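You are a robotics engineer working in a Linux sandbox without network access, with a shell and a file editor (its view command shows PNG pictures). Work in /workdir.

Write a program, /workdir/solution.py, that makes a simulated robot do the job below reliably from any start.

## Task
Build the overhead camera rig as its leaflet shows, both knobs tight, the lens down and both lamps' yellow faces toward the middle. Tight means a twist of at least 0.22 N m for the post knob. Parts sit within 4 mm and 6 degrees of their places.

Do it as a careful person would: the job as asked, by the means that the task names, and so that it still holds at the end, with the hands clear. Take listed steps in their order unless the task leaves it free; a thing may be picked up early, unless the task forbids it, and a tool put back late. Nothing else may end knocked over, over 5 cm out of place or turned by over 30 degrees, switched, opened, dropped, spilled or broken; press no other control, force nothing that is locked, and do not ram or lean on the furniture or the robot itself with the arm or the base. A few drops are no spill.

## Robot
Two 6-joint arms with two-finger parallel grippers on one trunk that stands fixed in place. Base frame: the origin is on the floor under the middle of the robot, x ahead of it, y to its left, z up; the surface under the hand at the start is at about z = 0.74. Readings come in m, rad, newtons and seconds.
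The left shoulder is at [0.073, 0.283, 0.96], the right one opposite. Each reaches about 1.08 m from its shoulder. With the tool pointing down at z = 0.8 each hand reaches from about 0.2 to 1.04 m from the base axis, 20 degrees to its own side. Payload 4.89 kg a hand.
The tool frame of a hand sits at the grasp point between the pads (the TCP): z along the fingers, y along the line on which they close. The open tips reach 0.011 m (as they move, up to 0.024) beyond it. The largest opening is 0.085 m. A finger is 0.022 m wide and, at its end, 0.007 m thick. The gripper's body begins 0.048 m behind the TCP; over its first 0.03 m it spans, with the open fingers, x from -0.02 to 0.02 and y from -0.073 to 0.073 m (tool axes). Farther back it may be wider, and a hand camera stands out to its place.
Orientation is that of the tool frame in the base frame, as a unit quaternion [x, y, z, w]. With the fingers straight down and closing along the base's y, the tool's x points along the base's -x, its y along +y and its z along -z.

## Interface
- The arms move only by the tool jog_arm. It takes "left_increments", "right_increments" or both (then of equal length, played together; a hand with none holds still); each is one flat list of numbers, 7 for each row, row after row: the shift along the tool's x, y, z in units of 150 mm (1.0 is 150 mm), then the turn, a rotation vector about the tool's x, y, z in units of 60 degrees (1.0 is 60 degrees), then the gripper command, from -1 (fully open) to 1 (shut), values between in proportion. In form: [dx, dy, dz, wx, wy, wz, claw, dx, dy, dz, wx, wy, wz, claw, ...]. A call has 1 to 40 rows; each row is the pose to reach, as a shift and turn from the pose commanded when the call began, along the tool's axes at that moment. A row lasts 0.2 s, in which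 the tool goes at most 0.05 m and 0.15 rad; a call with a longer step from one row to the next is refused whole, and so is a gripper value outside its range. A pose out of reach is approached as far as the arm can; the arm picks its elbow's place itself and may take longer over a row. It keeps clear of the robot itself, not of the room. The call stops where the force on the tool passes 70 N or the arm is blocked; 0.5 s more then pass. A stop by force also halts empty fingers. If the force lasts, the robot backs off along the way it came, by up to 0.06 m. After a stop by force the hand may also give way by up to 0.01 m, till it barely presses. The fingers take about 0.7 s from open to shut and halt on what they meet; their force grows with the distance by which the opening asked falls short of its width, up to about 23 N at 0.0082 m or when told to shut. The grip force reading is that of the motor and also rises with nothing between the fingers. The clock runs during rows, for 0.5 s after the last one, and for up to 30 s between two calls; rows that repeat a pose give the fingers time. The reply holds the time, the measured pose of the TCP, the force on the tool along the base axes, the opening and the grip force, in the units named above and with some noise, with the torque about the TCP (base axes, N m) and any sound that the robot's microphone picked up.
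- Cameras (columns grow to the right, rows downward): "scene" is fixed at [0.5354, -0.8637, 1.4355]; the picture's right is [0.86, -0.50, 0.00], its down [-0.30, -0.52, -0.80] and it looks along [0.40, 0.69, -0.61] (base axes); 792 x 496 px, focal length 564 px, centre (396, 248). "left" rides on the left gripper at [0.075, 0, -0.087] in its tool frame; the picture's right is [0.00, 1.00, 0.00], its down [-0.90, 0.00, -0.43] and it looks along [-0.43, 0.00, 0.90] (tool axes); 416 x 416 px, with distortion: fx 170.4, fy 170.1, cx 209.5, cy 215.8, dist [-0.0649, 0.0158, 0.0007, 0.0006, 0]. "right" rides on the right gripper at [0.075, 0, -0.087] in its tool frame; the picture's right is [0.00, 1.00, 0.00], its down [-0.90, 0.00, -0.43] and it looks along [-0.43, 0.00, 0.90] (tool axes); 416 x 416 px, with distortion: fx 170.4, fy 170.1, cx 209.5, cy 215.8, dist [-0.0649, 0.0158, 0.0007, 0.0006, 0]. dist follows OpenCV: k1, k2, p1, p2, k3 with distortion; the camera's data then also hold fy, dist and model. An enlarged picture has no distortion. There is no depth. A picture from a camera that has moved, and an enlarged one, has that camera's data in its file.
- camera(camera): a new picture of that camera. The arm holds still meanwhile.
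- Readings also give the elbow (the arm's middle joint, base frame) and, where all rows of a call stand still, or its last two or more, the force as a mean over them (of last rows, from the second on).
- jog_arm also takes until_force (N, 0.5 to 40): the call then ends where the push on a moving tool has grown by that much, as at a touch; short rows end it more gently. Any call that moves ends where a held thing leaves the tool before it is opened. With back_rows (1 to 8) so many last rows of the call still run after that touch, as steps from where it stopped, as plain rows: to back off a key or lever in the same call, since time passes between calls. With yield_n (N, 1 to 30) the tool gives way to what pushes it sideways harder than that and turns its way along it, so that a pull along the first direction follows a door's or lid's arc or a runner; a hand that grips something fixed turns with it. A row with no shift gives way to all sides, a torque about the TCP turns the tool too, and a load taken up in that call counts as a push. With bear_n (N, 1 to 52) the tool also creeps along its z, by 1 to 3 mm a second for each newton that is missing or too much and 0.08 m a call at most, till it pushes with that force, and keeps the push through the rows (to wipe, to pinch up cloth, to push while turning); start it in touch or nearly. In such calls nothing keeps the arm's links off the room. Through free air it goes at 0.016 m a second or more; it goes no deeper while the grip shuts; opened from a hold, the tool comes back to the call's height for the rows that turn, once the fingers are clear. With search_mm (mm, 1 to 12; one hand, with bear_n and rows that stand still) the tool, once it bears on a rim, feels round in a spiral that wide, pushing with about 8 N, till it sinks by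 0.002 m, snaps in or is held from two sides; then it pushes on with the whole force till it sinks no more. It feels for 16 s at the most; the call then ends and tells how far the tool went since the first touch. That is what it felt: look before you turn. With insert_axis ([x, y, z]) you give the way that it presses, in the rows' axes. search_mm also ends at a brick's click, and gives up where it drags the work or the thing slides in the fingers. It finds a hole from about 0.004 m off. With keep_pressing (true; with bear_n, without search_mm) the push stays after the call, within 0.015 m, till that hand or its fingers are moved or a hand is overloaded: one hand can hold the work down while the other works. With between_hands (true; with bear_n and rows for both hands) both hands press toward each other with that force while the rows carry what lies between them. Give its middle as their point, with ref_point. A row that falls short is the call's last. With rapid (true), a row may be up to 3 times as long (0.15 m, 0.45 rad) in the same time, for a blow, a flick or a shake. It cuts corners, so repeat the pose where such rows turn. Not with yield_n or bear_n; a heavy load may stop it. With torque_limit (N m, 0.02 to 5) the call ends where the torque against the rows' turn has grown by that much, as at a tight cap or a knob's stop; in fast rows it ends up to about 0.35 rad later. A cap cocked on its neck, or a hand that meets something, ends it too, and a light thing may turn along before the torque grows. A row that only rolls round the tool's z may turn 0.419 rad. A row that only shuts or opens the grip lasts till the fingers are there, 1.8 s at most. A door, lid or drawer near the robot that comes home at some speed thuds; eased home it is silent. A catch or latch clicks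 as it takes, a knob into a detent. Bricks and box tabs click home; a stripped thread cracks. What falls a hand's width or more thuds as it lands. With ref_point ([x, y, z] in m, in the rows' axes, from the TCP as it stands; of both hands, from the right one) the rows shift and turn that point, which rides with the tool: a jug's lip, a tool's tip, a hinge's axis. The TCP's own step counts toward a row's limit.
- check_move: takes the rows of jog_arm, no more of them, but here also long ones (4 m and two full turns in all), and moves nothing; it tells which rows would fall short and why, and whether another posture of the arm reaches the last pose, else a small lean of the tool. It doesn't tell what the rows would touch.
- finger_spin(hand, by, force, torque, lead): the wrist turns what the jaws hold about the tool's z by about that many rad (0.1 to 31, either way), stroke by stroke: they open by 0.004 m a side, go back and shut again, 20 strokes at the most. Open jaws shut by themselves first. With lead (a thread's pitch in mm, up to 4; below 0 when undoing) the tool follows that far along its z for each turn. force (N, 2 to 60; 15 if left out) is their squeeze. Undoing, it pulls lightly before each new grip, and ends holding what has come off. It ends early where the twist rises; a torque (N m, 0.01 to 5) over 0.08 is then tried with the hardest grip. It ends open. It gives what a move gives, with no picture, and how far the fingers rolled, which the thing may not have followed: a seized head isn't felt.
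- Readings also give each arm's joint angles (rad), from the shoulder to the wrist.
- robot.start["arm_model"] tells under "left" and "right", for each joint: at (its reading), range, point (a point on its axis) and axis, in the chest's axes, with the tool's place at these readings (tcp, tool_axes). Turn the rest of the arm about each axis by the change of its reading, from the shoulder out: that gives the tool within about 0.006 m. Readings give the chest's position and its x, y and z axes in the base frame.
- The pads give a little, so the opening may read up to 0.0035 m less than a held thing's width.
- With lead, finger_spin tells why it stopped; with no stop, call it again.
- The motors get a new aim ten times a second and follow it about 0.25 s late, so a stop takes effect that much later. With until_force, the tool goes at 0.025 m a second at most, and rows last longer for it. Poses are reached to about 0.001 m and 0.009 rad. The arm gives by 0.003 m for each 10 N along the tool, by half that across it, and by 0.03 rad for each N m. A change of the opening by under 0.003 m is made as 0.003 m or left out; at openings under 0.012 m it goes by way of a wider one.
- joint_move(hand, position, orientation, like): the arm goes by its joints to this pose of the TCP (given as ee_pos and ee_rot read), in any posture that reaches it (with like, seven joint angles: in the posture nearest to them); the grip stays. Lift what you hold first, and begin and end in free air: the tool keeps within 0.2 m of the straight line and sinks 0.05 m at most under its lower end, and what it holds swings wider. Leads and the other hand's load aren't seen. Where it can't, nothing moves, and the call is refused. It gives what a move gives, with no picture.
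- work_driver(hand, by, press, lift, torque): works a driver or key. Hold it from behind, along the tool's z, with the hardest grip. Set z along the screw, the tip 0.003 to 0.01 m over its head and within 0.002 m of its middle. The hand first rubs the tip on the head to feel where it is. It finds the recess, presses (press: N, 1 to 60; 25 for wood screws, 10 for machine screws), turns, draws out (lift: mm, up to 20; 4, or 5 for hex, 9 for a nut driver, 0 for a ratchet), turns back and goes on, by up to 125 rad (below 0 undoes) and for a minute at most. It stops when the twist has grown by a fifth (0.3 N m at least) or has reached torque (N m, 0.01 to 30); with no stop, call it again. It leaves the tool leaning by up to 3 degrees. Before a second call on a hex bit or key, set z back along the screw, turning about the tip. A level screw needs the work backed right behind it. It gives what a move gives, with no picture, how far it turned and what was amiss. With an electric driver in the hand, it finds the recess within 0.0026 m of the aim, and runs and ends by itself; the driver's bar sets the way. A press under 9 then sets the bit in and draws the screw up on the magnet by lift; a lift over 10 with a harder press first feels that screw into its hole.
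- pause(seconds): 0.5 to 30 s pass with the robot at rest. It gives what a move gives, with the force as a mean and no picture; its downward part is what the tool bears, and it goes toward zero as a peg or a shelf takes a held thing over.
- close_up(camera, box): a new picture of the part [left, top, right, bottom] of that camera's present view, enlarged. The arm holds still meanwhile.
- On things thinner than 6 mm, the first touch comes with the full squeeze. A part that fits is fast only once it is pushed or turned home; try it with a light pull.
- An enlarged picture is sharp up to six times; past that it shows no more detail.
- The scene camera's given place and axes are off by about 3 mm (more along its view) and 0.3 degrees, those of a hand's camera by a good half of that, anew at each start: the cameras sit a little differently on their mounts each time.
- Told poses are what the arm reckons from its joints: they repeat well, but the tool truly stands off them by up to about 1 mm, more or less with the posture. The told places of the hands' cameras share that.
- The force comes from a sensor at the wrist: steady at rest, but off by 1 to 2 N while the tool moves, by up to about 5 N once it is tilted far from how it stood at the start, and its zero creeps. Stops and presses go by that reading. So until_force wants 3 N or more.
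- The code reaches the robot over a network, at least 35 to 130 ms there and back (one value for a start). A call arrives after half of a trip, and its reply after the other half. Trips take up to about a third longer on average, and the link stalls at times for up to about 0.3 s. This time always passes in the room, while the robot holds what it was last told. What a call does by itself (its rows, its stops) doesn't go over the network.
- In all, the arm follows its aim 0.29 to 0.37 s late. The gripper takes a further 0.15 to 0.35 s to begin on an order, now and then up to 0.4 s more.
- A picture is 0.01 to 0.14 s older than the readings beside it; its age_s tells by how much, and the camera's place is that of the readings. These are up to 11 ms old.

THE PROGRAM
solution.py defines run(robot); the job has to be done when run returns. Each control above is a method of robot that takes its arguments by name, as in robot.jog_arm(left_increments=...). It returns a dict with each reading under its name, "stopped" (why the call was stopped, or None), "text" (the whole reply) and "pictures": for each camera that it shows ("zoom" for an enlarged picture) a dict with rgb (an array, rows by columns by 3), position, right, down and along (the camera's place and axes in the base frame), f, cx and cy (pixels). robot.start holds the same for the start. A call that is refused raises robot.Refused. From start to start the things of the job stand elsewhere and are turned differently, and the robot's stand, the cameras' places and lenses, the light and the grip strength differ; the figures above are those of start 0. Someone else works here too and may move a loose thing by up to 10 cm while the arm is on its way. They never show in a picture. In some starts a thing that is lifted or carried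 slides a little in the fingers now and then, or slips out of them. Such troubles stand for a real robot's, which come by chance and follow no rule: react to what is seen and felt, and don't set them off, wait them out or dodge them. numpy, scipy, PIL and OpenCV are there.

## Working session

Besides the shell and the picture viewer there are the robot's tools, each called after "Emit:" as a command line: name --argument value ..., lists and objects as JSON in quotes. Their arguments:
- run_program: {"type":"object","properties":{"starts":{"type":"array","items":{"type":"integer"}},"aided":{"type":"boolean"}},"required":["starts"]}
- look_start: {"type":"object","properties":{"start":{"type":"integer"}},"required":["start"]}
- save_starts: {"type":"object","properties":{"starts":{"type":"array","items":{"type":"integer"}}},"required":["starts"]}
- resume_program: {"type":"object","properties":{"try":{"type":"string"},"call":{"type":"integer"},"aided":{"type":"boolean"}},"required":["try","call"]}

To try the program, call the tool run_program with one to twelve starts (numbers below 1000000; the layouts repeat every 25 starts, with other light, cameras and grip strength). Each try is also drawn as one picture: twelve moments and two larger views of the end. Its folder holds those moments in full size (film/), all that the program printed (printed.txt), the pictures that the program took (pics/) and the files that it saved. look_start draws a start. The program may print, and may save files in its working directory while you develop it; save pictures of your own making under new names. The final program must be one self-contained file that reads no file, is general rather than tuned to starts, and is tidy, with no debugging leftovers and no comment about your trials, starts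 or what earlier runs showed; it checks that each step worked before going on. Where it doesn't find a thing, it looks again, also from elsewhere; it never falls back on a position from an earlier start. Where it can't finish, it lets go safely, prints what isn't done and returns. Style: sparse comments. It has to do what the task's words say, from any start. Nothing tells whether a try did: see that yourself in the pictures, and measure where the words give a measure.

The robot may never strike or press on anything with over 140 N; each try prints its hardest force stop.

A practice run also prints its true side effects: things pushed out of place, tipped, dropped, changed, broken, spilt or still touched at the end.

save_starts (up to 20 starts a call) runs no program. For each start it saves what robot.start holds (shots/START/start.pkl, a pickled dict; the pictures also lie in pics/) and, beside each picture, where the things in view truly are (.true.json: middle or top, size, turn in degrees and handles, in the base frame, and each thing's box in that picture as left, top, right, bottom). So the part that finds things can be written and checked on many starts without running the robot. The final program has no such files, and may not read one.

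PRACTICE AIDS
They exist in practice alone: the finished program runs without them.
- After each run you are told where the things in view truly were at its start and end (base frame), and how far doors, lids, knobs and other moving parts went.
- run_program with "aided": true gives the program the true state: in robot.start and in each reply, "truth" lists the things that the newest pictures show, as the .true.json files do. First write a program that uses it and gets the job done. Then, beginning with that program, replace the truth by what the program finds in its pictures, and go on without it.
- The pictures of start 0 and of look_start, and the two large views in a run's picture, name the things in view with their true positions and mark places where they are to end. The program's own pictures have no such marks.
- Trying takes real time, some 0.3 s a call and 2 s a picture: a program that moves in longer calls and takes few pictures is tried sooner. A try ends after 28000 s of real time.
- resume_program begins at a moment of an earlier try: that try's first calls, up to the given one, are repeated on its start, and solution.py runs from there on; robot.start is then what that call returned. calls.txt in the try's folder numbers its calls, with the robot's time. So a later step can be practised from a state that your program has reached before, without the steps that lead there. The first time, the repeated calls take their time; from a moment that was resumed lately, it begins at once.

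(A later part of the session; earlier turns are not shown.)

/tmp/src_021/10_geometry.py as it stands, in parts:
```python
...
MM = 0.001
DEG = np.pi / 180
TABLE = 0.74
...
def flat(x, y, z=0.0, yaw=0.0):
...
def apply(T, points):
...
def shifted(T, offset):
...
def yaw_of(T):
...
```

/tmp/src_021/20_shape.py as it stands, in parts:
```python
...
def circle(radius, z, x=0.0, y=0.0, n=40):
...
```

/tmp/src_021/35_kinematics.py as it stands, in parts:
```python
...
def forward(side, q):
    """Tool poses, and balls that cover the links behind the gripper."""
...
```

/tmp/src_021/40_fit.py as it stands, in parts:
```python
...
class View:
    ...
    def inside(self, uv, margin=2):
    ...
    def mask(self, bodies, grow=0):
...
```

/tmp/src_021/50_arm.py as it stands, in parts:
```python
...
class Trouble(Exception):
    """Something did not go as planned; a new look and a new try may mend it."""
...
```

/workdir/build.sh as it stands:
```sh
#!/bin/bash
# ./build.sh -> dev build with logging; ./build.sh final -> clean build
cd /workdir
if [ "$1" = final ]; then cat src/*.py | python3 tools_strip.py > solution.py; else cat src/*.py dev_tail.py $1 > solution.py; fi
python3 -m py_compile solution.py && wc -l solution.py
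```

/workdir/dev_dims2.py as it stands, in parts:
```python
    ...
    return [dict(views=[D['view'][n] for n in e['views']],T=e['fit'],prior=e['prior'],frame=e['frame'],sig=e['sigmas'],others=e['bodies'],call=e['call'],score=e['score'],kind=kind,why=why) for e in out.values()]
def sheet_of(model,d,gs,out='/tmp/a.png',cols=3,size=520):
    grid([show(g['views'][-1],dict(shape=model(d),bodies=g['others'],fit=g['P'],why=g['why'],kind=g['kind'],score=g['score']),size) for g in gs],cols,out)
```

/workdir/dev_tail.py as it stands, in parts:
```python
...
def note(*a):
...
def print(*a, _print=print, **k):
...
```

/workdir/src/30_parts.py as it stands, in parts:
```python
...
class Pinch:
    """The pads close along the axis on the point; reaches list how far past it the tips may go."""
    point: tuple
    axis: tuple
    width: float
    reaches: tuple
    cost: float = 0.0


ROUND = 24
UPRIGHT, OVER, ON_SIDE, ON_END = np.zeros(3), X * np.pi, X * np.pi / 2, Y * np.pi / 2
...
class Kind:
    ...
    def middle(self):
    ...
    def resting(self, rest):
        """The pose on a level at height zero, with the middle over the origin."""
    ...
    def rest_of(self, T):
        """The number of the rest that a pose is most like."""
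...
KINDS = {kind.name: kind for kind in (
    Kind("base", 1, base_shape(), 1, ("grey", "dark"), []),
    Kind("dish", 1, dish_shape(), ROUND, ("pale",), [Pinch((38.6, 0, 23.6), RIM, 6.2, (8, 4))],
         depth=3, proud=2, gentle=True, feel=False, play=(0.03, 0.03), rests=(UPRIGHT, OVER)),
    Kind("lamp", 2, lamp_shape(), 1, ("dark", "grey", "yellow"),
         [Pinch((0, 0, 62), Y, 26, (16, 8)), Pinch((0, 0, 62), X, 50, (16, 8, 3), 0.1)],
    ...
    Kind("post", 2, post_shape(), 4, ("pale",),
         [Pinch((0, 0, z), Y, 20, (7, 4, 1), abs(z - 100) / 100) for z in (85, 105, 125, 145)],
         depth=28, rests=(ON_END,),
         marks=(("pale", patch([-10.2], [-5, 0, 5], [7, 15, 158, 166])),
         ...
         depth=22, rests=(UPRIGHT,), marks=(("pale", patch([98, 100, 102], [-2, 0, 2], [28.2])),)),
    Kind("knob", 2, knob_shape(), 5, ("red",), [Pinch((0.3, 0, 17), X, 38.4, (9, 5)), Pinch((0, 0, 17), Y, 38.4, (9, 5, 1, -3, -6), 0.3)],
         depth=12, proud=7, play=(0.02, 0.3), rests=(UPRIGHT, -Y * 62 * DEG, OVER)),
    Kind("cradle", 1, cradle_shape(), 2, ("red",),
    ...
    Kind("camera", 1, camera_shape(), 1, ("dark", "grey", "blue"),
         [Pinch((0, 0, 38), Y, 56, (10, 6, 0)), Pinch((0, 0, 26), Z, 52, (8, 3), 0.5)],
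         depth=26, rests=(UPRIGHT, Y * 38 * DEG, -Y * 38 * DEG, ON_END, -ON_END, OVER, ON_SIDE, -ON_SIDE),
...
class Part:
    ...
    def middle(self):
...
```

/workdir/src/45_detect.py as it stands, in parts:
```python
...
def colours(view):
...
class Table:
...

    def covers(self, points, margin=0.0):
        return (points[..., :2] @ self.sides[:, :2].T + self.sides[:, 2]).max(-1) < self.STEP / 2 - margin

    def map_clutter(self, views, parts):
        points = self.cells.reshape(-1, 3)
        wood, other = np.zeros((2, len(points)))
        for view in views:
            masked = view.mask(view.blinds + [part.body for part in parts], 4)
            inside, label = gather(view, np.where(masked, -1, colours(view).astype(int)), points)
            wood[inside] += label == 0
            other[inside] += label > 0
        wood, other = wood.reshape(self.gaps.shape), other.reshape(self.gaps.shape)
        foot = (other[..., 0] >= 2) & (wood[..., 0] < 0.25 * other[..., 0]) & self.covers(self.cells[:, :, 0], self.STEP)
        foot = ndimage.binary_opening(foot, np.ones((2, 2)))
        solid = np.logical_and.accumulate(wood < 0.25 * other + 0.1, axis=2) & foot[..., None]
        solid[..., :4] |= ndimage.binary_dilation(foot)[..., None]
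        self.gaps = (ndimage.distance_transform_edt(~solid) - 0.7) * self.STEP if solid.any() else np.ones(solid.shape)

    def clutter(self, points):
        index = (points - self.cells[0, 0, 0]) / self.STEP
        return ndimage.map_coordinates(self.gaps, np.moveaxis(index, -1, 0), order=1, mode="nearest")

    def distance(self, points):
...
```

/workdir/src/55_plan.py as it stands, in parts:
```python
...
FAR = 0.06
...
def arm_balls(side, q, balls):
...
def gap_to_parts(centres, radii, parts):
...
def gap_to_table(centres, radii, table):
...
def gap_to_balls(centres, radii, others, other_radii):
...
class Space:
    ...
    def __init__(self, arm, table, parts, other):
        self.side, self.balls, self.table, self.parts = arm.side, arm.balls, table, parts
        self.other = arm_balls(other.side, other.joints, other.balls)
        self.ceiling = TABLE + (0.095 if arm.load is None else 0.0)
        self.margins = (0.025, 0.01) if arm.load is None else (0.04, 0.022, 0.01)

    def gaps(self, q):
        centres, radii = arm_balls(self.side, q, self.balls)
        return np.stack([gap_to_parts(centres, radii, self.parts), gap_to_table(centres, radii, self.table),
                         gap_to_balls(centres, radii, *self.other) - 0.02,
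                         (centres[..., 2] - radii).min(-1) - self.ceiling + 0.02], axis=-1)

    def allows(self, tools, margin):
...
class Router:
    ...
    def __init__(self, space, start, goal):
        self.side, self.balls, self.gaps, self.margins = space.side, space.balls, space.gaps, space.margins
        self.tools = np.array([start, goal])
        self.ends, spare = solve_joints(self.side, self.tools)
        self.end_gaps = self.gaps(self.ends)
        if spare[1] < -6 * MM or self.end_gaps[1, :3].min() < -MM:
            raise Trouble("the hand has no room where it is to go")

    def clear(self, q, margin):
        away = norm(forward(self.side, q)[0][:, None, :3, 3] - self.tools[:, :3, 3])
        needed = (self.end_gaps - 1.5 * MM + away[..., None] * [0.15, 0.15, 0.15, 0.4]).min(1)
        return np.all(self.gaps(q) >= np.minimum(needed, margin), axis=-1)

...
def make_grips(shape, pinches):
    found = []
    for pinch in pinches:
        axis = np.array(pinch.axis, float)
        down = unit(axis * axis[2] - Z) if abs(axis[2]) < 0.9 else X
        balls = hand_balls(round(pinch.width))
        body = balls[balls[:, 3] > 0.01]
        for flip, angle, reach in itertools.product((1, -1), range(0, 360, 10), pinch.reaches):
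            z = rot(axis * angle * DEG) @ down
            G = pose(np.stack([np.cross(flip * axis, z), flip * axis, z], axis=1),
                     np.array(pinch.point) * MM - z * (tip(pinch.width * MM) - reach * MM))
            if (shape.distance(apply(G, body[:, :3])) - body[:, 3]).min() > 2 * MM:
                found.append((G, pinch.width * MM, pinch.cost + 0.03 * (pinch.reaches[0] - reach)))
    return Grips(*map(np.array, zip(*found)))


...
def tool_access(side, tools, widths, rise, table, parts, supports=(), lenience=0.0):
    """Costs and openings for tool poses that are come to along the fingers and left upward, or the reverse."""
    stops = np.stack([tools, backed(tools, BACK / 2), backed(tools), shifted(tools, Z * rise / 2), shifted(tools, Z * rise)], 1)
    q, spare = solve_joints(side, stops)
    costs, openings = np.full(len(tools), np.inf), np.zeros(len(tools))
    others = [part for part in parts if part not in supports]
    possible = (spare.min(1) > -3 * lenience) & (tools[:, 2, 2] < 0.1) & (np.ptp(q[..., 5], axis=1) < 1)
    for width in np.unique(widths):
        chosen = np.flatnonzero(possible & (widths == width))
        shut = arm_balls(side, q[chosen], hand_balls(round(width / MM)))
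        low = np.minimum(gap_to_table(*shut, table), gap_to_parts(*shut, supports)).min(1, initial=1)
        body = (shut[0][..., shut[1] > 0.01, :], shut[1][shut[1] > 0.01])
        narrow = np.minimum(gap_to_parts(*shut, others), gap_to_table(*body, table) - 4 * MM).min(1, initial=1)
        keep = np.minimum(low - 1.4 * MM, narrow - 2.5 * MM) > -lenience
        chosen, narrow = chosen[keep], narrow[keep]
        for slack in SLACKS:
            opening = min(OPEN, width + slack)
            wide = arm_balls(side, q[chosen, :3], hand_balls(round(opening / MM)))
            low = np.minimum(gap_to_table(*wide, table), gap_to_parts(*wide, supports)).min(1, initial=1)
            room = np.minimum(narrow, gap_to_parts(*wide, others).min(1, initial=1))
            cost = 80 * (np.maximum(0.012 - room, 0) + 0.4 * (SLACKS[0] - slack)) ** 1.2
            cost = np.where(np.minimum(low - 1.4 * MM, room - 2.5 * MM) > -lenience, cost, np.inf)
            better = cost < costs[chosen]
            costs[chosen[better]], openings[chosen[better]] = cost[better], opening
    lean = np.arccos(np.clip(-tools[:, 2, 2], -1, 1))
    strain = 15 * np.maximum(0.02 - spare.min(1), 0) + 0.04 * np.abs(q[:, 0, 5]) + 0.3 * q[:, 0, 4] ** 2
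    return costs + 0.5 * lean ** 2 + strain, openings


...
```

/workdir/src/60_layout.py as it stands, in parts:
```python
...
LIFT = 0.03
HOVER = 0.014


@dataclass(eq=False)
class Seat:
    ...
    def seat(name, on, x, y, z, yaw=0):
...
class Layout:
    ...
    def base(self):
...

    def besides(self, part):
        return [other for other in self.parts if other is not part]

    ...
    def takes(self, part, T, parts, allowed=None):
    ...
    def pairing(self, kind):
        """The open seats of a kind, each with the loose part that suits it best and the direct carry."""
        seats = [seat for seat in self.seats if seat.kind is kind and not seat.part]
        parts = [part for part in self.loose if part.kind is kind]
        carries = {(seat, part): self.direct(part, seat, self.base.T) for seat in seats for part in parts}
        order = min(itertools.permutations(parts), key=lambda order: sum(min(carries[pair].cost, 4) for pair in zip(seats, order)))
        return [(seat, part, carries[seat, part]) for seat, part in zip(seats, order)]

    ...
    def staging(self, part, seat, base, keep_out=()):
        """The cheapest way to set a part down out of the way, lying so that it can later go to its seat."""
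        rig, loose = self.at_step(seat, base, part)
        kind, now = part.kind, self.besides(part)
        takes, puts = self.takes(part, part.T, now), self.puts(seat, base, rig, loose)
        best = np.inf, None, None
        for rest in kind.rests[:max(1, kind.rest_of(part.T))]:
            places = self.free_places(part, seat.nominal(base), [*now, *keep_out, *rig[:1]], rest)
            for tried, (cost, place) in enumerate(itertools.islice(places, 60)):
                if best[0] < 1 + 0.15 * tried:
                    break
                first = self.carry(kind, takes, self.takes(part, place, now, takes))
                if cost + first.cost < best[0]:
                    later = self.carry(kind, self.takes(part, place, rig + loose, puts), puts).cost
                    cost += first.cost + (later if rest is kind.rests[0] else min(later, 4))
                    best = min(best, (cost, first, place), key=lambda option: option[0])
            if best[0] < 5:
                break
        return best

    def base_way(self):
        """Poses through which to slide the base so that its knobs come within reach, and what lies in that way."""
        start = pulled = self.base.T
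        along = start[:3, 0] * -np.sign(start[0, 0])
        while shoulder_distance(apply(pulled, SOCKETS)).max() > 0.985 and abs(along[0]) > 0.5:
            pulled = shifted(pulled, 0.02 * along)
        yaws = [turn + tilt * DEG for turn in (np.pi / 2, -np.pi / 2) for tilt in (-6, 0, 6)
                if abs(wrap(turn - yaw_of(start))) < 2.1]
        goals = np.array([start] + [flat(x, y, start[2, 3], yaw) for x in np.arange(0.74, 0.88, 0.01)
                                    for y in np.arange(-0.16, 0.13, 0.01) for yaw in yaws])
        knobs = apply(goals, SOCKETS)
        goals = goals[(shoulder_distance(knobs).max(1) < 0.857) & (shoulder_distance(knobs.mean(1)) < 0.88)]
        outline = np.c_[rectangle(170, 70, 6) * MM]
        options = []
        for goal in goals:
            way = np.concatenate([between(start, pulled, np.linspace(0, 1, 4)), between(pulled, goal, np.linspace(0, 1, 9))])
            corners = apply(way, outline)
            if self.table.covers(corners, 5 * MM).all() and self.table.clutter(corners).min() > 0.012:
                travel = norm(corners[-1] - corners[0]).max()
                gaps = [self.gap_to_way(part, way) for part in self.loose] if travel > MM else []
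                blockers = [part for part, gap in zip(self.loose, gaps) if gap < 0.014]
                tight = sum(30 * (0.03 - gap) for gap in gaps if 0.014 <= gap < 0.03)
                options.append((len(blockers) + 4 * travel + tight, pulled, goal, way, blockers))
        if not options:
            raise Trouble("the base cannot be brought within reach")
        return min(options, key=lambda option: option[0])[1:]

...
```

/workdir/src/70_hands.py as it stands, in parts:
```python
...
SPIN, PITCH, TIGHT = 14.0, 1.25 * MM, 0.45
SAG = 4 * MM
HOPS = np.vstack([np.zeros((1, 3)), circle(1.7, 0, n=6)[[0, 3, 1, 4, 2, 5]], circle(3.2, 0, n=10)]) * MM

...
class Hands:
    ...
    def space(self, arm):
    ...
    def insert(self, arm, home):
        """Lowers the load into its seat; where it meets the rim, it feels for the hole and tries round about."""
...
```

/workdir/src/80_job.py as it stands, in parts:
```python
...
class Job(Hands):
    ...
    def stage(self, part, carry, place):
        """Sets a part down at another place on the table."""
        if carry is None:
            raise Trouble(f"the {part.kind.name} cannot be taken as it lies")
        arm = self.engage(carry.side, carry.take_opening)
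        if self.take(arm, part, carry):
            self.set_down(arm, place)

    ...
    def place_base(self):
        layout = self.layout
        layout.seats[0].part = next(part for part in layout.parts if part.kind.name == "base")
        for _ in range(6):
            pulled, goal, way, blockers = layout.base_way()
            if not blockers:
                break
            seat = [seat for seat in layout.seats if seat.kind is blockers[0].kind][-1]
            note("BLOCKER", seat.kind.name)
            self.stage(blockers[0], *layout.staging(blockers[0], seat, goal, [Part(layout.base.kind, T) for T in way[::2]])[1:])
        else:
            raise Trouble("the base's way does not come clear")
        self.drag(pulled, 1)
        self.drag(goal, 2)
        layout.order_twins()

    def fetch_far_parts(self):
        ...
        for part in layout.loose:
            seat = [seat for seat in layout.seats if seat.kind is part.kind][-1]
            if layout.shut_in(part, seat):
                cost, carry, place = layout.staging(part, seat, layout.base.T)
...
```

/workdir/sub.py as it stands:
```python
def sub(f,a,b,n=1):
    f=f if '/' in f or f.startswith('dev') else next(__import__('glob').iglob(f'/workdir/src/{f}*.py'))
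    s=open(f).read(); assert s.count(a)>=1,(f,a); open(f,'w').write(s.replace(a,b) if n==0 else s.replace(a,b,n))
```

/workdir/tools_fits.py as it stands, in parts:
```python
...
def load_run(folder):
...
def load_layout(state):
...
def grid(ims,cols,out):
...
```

```bash
cd /workdir; cat > /tmp/t4.py <<'E'
import sys; sys.path.insert(0,'/workdir')
from tools_fits import *
ims=[]
for s,which in ((4,0),(4,-1),(0,-1),(6,-1),(2,-1),(10,-1)):
    D=load_run(f'runs/025_start{s}'); ks=[k for k in sorted(D['states']) if D['states'][k]['parts']]; S=D['states'][ks[which]]
    h=(S['table']['gaps']<0).sum(2)
    im=cv2.applyColorMap((h*7).astype(np.uint8),cv2.COLORMAP_JET)[::-1,::-1,::-1]; im=cv2.resize(im,None,fx=4,fy=4,interpolation=cv2.INTER_NEAREST).copy()
    for n,T,_,_ in S['parts']: cv2.circle(im,(int((0.68-T[1,3])*400),int((1.34-T[0,3])*400)),3,(255,255,255),-1)
    cv2.putText(im,f'{s} {ks[which]}',(250,310),0,.6,(255,255,255),1); ims.append(im)
sc=cv2.imread('runs/025_start4/pics/000_scene.png') if 0 else cv2.imread(glob.glob('shots/4/pics/*scene.png')[0])
ims.append(cv2.resize(sc[...,::-1],(512,320)))
sc=cv2.imread(glob.glob('shots/6/pics/*scene.png')[0]); ims.append(cv2.resize(sc[...,::-1],(512,320)))
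grid(ims,2,'/tmp/a.png')
E
python3 /tmp/t4.py
```

```text
(no output)
```

View /tmp/a.png

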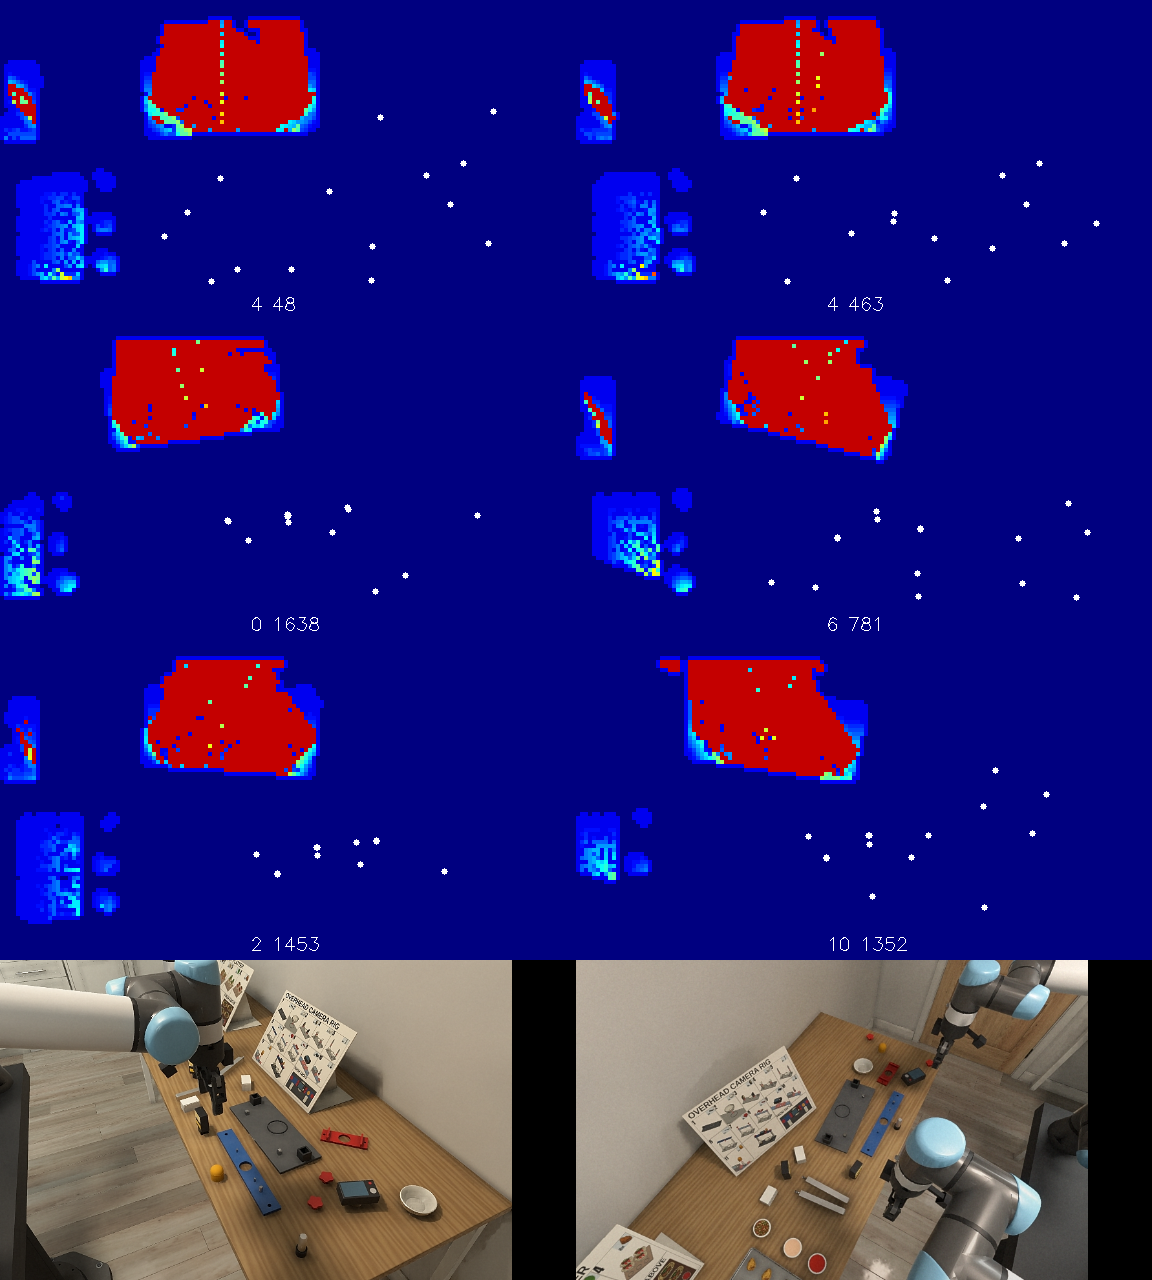

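```bash
cd /workdir; python3 - <<'E'
from sub import sub
sub('45','''        solid[..., :4] |=''','''        solid[..., 8:] = ndimage.binary_opening(solid[..., 8:], np.ones((3, 3, 1)))
        solid[..., :4] |=''')
sub('45','''        return ndimage.map_coordinates(self.gaps, np.moveaxis(index, -1, 0), order=1, mode="nearest")
''','''        above = np.maximum(points[..., 2] - self.cells[0, 0, -1, 2], 0)
        return ndimage.map_coordinates(self.gaps, np.moveaxis(index, -1, 0), order=1, mode="nearest") + above / 2
''')
sub('45','''    def covers(self, points, margin=0.0):
        return (points[..., :2] @ self.sides[:, :2].T + self.sides[:, 2]).max(-1) < self.STEP / 2 - margin
''','''    def inside(self, points):
        return self.STEP / 2 - (points[..., :2] @ self.sides[:, :2].T + self.sides[:, 2]).max(-1)

    def covers(self, points, margin=0.0):
        return self.inside(points) > margin
''')
sub('55','''        self.ceiling = TABLE + (0.095 if arm.load is None else 0.0)
        self.margins = (0.025, 0.01) if arm.load is None else (0.04, 0.022, 0.01)

    def gaps(self, q):
        centres, radii = arm_balls(self.side, q, self.balls)
        return np.stack([gap_to_parts(centres, radii, self.parts), gap_to_table(centres, radii, self.table),
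                         gap_to_balls(centres, radii, *self.other) - 0.02,
                         (centres[..., 2] - radii).min(-1) - self.ceiling + 0.02], axis=-1)
''','''        self.load = None if arm.load is None else apply(arm.held, arm.load.kind.middle)[None]
        self.margins = (0.025, 0.01) if arm.load is None else (0.035, 0.022, 0.01, 0.005)

    def gaps(self, q):
        """To the parts, the table and the other arm; and how well an empty hand keeps high, or a load over the table."""
        centres, radii = arm_balls(self.side, q, self.balls)
        if self.load is None:
            care = (centres[..., 2] - radii).min(-1) - TABLE - 0.075
        else:
            care = 0.4 * self.table.inside(apply(forward(self.side, q)[0], self.load)[..., 0, :]) - 0.005
        return np.stack([gap_to_parts(centres, radii, self.parts), gap_to_table(centres, radii, self.table),
                         gap_to_balls(centres, radii, *self.other) - 0.02, care], axis=-1)
''')
sub('55','''        self.side, self.balls, self.gaps, self.margins = space.side, space.balls, space.gaps, space.margins
''','''        self.side, self.balls, self.gaps, self.margins = space.side, space.balls, space.gaps, space.margins
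        self.slopes = np.array([0.15, 0.15, 0.15, 0.4 if space.load is None else 0.05])
''')
sub('55','away[..., None] * [0.15, 0.15, 0.15, 0.4]','away[..., None] * self.slopes')
sub('55','''    possible = (spare.min(1) > -3 * lenience) & (tools[:, 2, 2] < 0.1) & (np.ptp(q[..., 5], axis=1) < 1)
''','''    possible = (spare.min(1) > -3 * lenience) & (tools[:, 2, 2] < 0.1) & (np.ptp(q[..., 5], axis=1) < 1)
    possible &= tools[:, 2] @ [0.075, 0, -0.087, 1] > TABLE + 0.02
''')
sub('55','itertools.product((1, -1), range(0, 360, 10), pinch.reaches)','itertools.product((1, -1), pinch.angles, pinch.reaches)')
sub('30','''    cost: float = 0.0

''','''    cost: float = 0.0
    angles: tuple = tuple(range(0, 360, 10))

''')
sub('30','''[Pinch((0.3, 0, 17), X, 38.4, (9, 5)), Pinch((0, 0, 17), Y, 38.4, (9, 5, 1, -3, -6), 0.3)],
         depth=12, proud=7, play=(0.02, 0.3), rests=(UPRIGHT, -Y * 62 * DEG, OVER)),''','''
         [Pinch((0.3, 0, 17), X, 38.4, (9, 5)), Pinch((0, 0, 17), Y, 37.4, (9, 5, 3), 0.3),
          Pinch((0, 0, 6.2), Y, 37.4, (6.5, 5.5), 0.3, (-125, -120, -115, 115, 120, 125))],
         depth=12, proud=7, play=(0.02, 0.3), rests=(UPRIGHT, -Y * 53.5 * DEG, OVER)),''')
sub('30','("red",), \n','("red",),\n')
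sub('30','Pinch((0, 0, 26), Z, 52, (8, 3), 0.5)]','Pinch((-34, 0, 37.2), Z, 30.4, (4, 0), 0.5, tuple(range(-70, 71, 10)))]')
sub('30','''[Pinch((0, 0, z), Y, 20, (7, 4, 1), abs(z - 100) / 100) for z in (85, 105, 125, 145)],''','''[Pinch((0, 0, z), Y, 20, (7, 4, 1), abs(z - 100) / 100) for z in (85, 105, 125, 145)]
         + [Pinch((0, 0, z), Y, 20, (5, -3), 1.5, (70, 90, 110, 250, 270, 290)) for z in (15, 40, 65, 90, 125, 160)],''')
sub('60','''        for rest in kind.rests[:max(1, kind.rest_of(part.T))]:
''','''        for rest in kind.rests[:kind.rest_of(part.T) + 1]:
            usual = rest is kind.rests[0]
''')
sub('60','''                first = self.carry(kind, takes, self.takes(part, place, now, takes))
''','''                first = self.carry(kind, takes, self.takes(part, shifted(place, Z * SAG * (not usual)), now, takes))
''')
sub('60','(later if rest is kind.rests[0] else min(later, 4))','(later if usual else min(later, 4))')
sub('60','''            if best[0] < 5:
''','''            if best[1]:
''')
sub('60','HOVER = 0.014\n','HOVER = 0.014\nSAG = 4 * MM\n')
sub('70','SAG = 4 * MM\n','')
sub('60','''key=lambda order: sum(min(carries[pair].cost, 4) for pair in zip(seats, order)))''','''key=lambda order: sum(
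            min(carries[pair].cost, 4) * weight for pair, weight in zip(zip(seats, order), (1.05, 1))))''')
sub('60','''    def base_way(self):''','''    def clearing(self, part):
        """A loose neighbour of a part that is hemmed in, with a way to set it down elsewhere."""
        balls = part.kind.shape.balls
        gaps = {other: gap_to_parts(apply(part.T, balls[:, :3]), balls[:, 3], [other]) for other in self.loose}
        for other in sorted(gaps, key=gaps.get):
            if other is not part and gaps[other] < FAR:
                _, carry, place = self.staging(other, self.last_seat(other.kind), self.base.T, [Part(self.base.kind, flat(*part.middle))])
                if carry:
                    return other, carry, place
        raise Trouble(f"the {part.kind.name} cannot be taken as it lies")

    def base_way(self):''')
sub('60','''    def besides(self, part):''','''    def last_seat(self, kind):
        return [seat for seat in self.seats if seat.kind is kind][-1]

    def besides(self, part):''')
sub('80','''            seat = [seat for seat in layout.seats if seat.kind is blockers[0].kind][-1]
''','''            seat = layout.last_seat(blockers[0].kind)
''')
sub('80','''            seat = [seat for seat in layout.seats if seat.kind is part.kind][-1]
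''','''            seat = layout.last_seat(part.kind)
''')
sub('80','''        if carry is None:
            raise Trouble(f"the {part.kind.name} cannot be taken as it lies")
''','''        if carry is None:
            part, carry, place = self.layout.clearing(part)
            note("CLEAR", part.kind.name)
''')
E
./build.sh exp/drop.py; cat > /tmp/t5.py <<'E'
import sys,time; sys.path.insert(0,'/workdir')
from tools_fits import *
np.set_printoptions(precision=2,suppress=True,linewidth=200)
for s,name,call in ((0,'camera',1350),(3,'lamp',None),(6,'post',None),(10,'knob',1066),(10,'knob',1284)):
    D=load_run(f'runs/025_start{s}'); S=D['states'][call or sorted(D['states'])[-1]]; L=load_layout(S); kind=KINDS[name]
    if call==1284:
        p=[p for p in L.loose if p.kind is kind and p.T[2,2]<.9][0]; p.T=flat(*p.middle[:2],TABLE,yaw_of(p.T))@kind.resting(kind.rests[1])
    for step in range(3):
        t=time.time(); seat,part,carry=L.pairing(kind)[0]
        cost,first,place=L.staging(part,seat,L.base.T)
        lean=lambda c:[round(np.arccos(-T[2,2])/DEG) for T in (c.take,c.put)]
        print(s,name,part.middle,'rest',kind.rest_of(part.T),'direct',round(carry.cost,2),'stage',round(cost,2),first and (kind.rest_of(place),lean(first),first.width,place[:3,3]),round(time.time()-t))
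        if np.isfinite(carry.cost) and carry.cost<cost+1: print('   mount',lean(carry)); break
        if first is None:
            try: part,first,place=L.clearing(part); print('   clear',part.kind.name,place[:3,3])
            except Trouble as e: print(e); break
        part.T=place
    lab={}
    for n in D['surveys'][0]:
        v=D['view'][n]; S0=load_layout(D['states'][[k for k in sorted(D['states']) if D['states'][k]['parts']][0]])
        v.wood=S['arms'][1 if v.camera=='left' else -1][2]
        for p in S0.parts:
            if p.kind.name in('base','lamp','camera'): lab[p.kind.name]=lab.get(p.kind.name,0)+np.bincount(colours(v)[v.mask([p.body])&~v.mask(v.blinds)],minlength=7)
    print({k:(x/x.sum())[[0,4,5,6]] for k,x in lab.items()})
E
python3 /tmp/t5.py
```

```text
2339 solution.py
0 camera [ 0.73 -0.33  0.77] rest 6 direct inf stage 2.41 (np.int64(1), [40, 67], np.float64(0.0304), array([ 0.71, -0.16,  0.75])) 1
0 camera [ 0.69 -0.16  0.77] rest 1 direct 0.32 stage 0.83 (np.int64(0), [18, 20], np.float64(0.056), array([ 0.69, -0.14,  0.74])) 1
   mount [8, 30]
{'base': array([0.02, 0.  , 0.84, 0.14]), 'camera': array([0.03, 0.01, 0.05, 0.58]), 'lamp': array([0.09, 0.09, 0.18, 0.59])}
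3 lamp [0.74 0.16 0.77] rest 3 direct inf stage 4.71 (np.int64(3), [20, 20], np.float64(0.026000000000000002), array([0.67, 0.12, 0.77])) 5
3 lamp [0.81 0.19 0.78] rest 0 direct 0.62 stage 0.92 (np.int64(0), [0, 0], np.float64(0.026000000000000002), array([0.83, 0.18, 0.74])) 1
   mount [30, 30]
{'base': array([0.37, 0.  , 0.58, 0.06]), 'camera': array([nan, nan, nan, nan]), 'lamp': array([0.11, 0.01, 0.15, 0.74])}
6 post [0.76 0.1  0.75] rest 0 direct inf stage 3.05 (np.int64(0), [0, 0], np.float64(0.02), array([ 0.61, -0.02,  0.75])) 3
6 post [0.66 0.06 0.75] rest 0 direct 0.97 stage 1.53 (np.int64(0), [0, 0], np.float64(0.02), array([ 0.61, -0.02,  0.75])) 3
   mount [20, 70]
{'base': array([0.32, 0.  , 0.59, 0.09]), 'camera': array([nan, nan, nan, nan]), 'lamp': array([0.11, 0.11, 0.21, 0.51])}
10 knob [ 0.69 -0.12  0.75] rest 2 direct inf stage 5.79 (np.int64(2), [55, 55], np.float64(0.0374), array([ 0.69, -0.12,  0.76])) 2
10 knob [ 0.69 -0.12  0.75] rest 2 direct inf stage 5.79 (np.int64(2), [55, 55], np.float64(0.0374), array([ 0.69, -0.12,  0.76])) 2
10 knob [ 0.69 -0.12  0.75] rest 2 direct inf stage 5.79 (np.int64(2), [55, 55], np.float64(0.0374), array([ 0.69, -0.12,  0.76])) 2
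{'base': array([0.01, 0.  , 0.85, 0.14]), 'camera': array([0.03, 0.  , 0.05, 0.65]), 'lamp': array([0.09, 0.02, 0.05, 0.81])}
10 knob [ 0.71 -0.06  0.76] rest 1 direct inf stage 0.95 (np.int64(0), [19, 40], np.float64(0.0384), array([ 0.69, -0.04,  0.74])) 0
10 knob [ 0.69 -0.04  0.75] rest 0 direct 0.33 stage 0.53 (np.int64(0), [0, 0], np.float64(0.0384), array([ 0.69, -0.04,  0.74])) 1
   mount [0, 0]
{'base': array([0.01, 0.  , 0.85, 0.14]), 'camera': array([0.03, 0.  , 0.05, 0.65]), 'lamp': array([0.09, 0.02, 0.05, 0.81])}/tmp/t5.py:24: RuntimeWarning: invalid value encountered in divide
  print({k:(x/x.sum())[[0,4,5,6]] for k,x in lab.items()})
```

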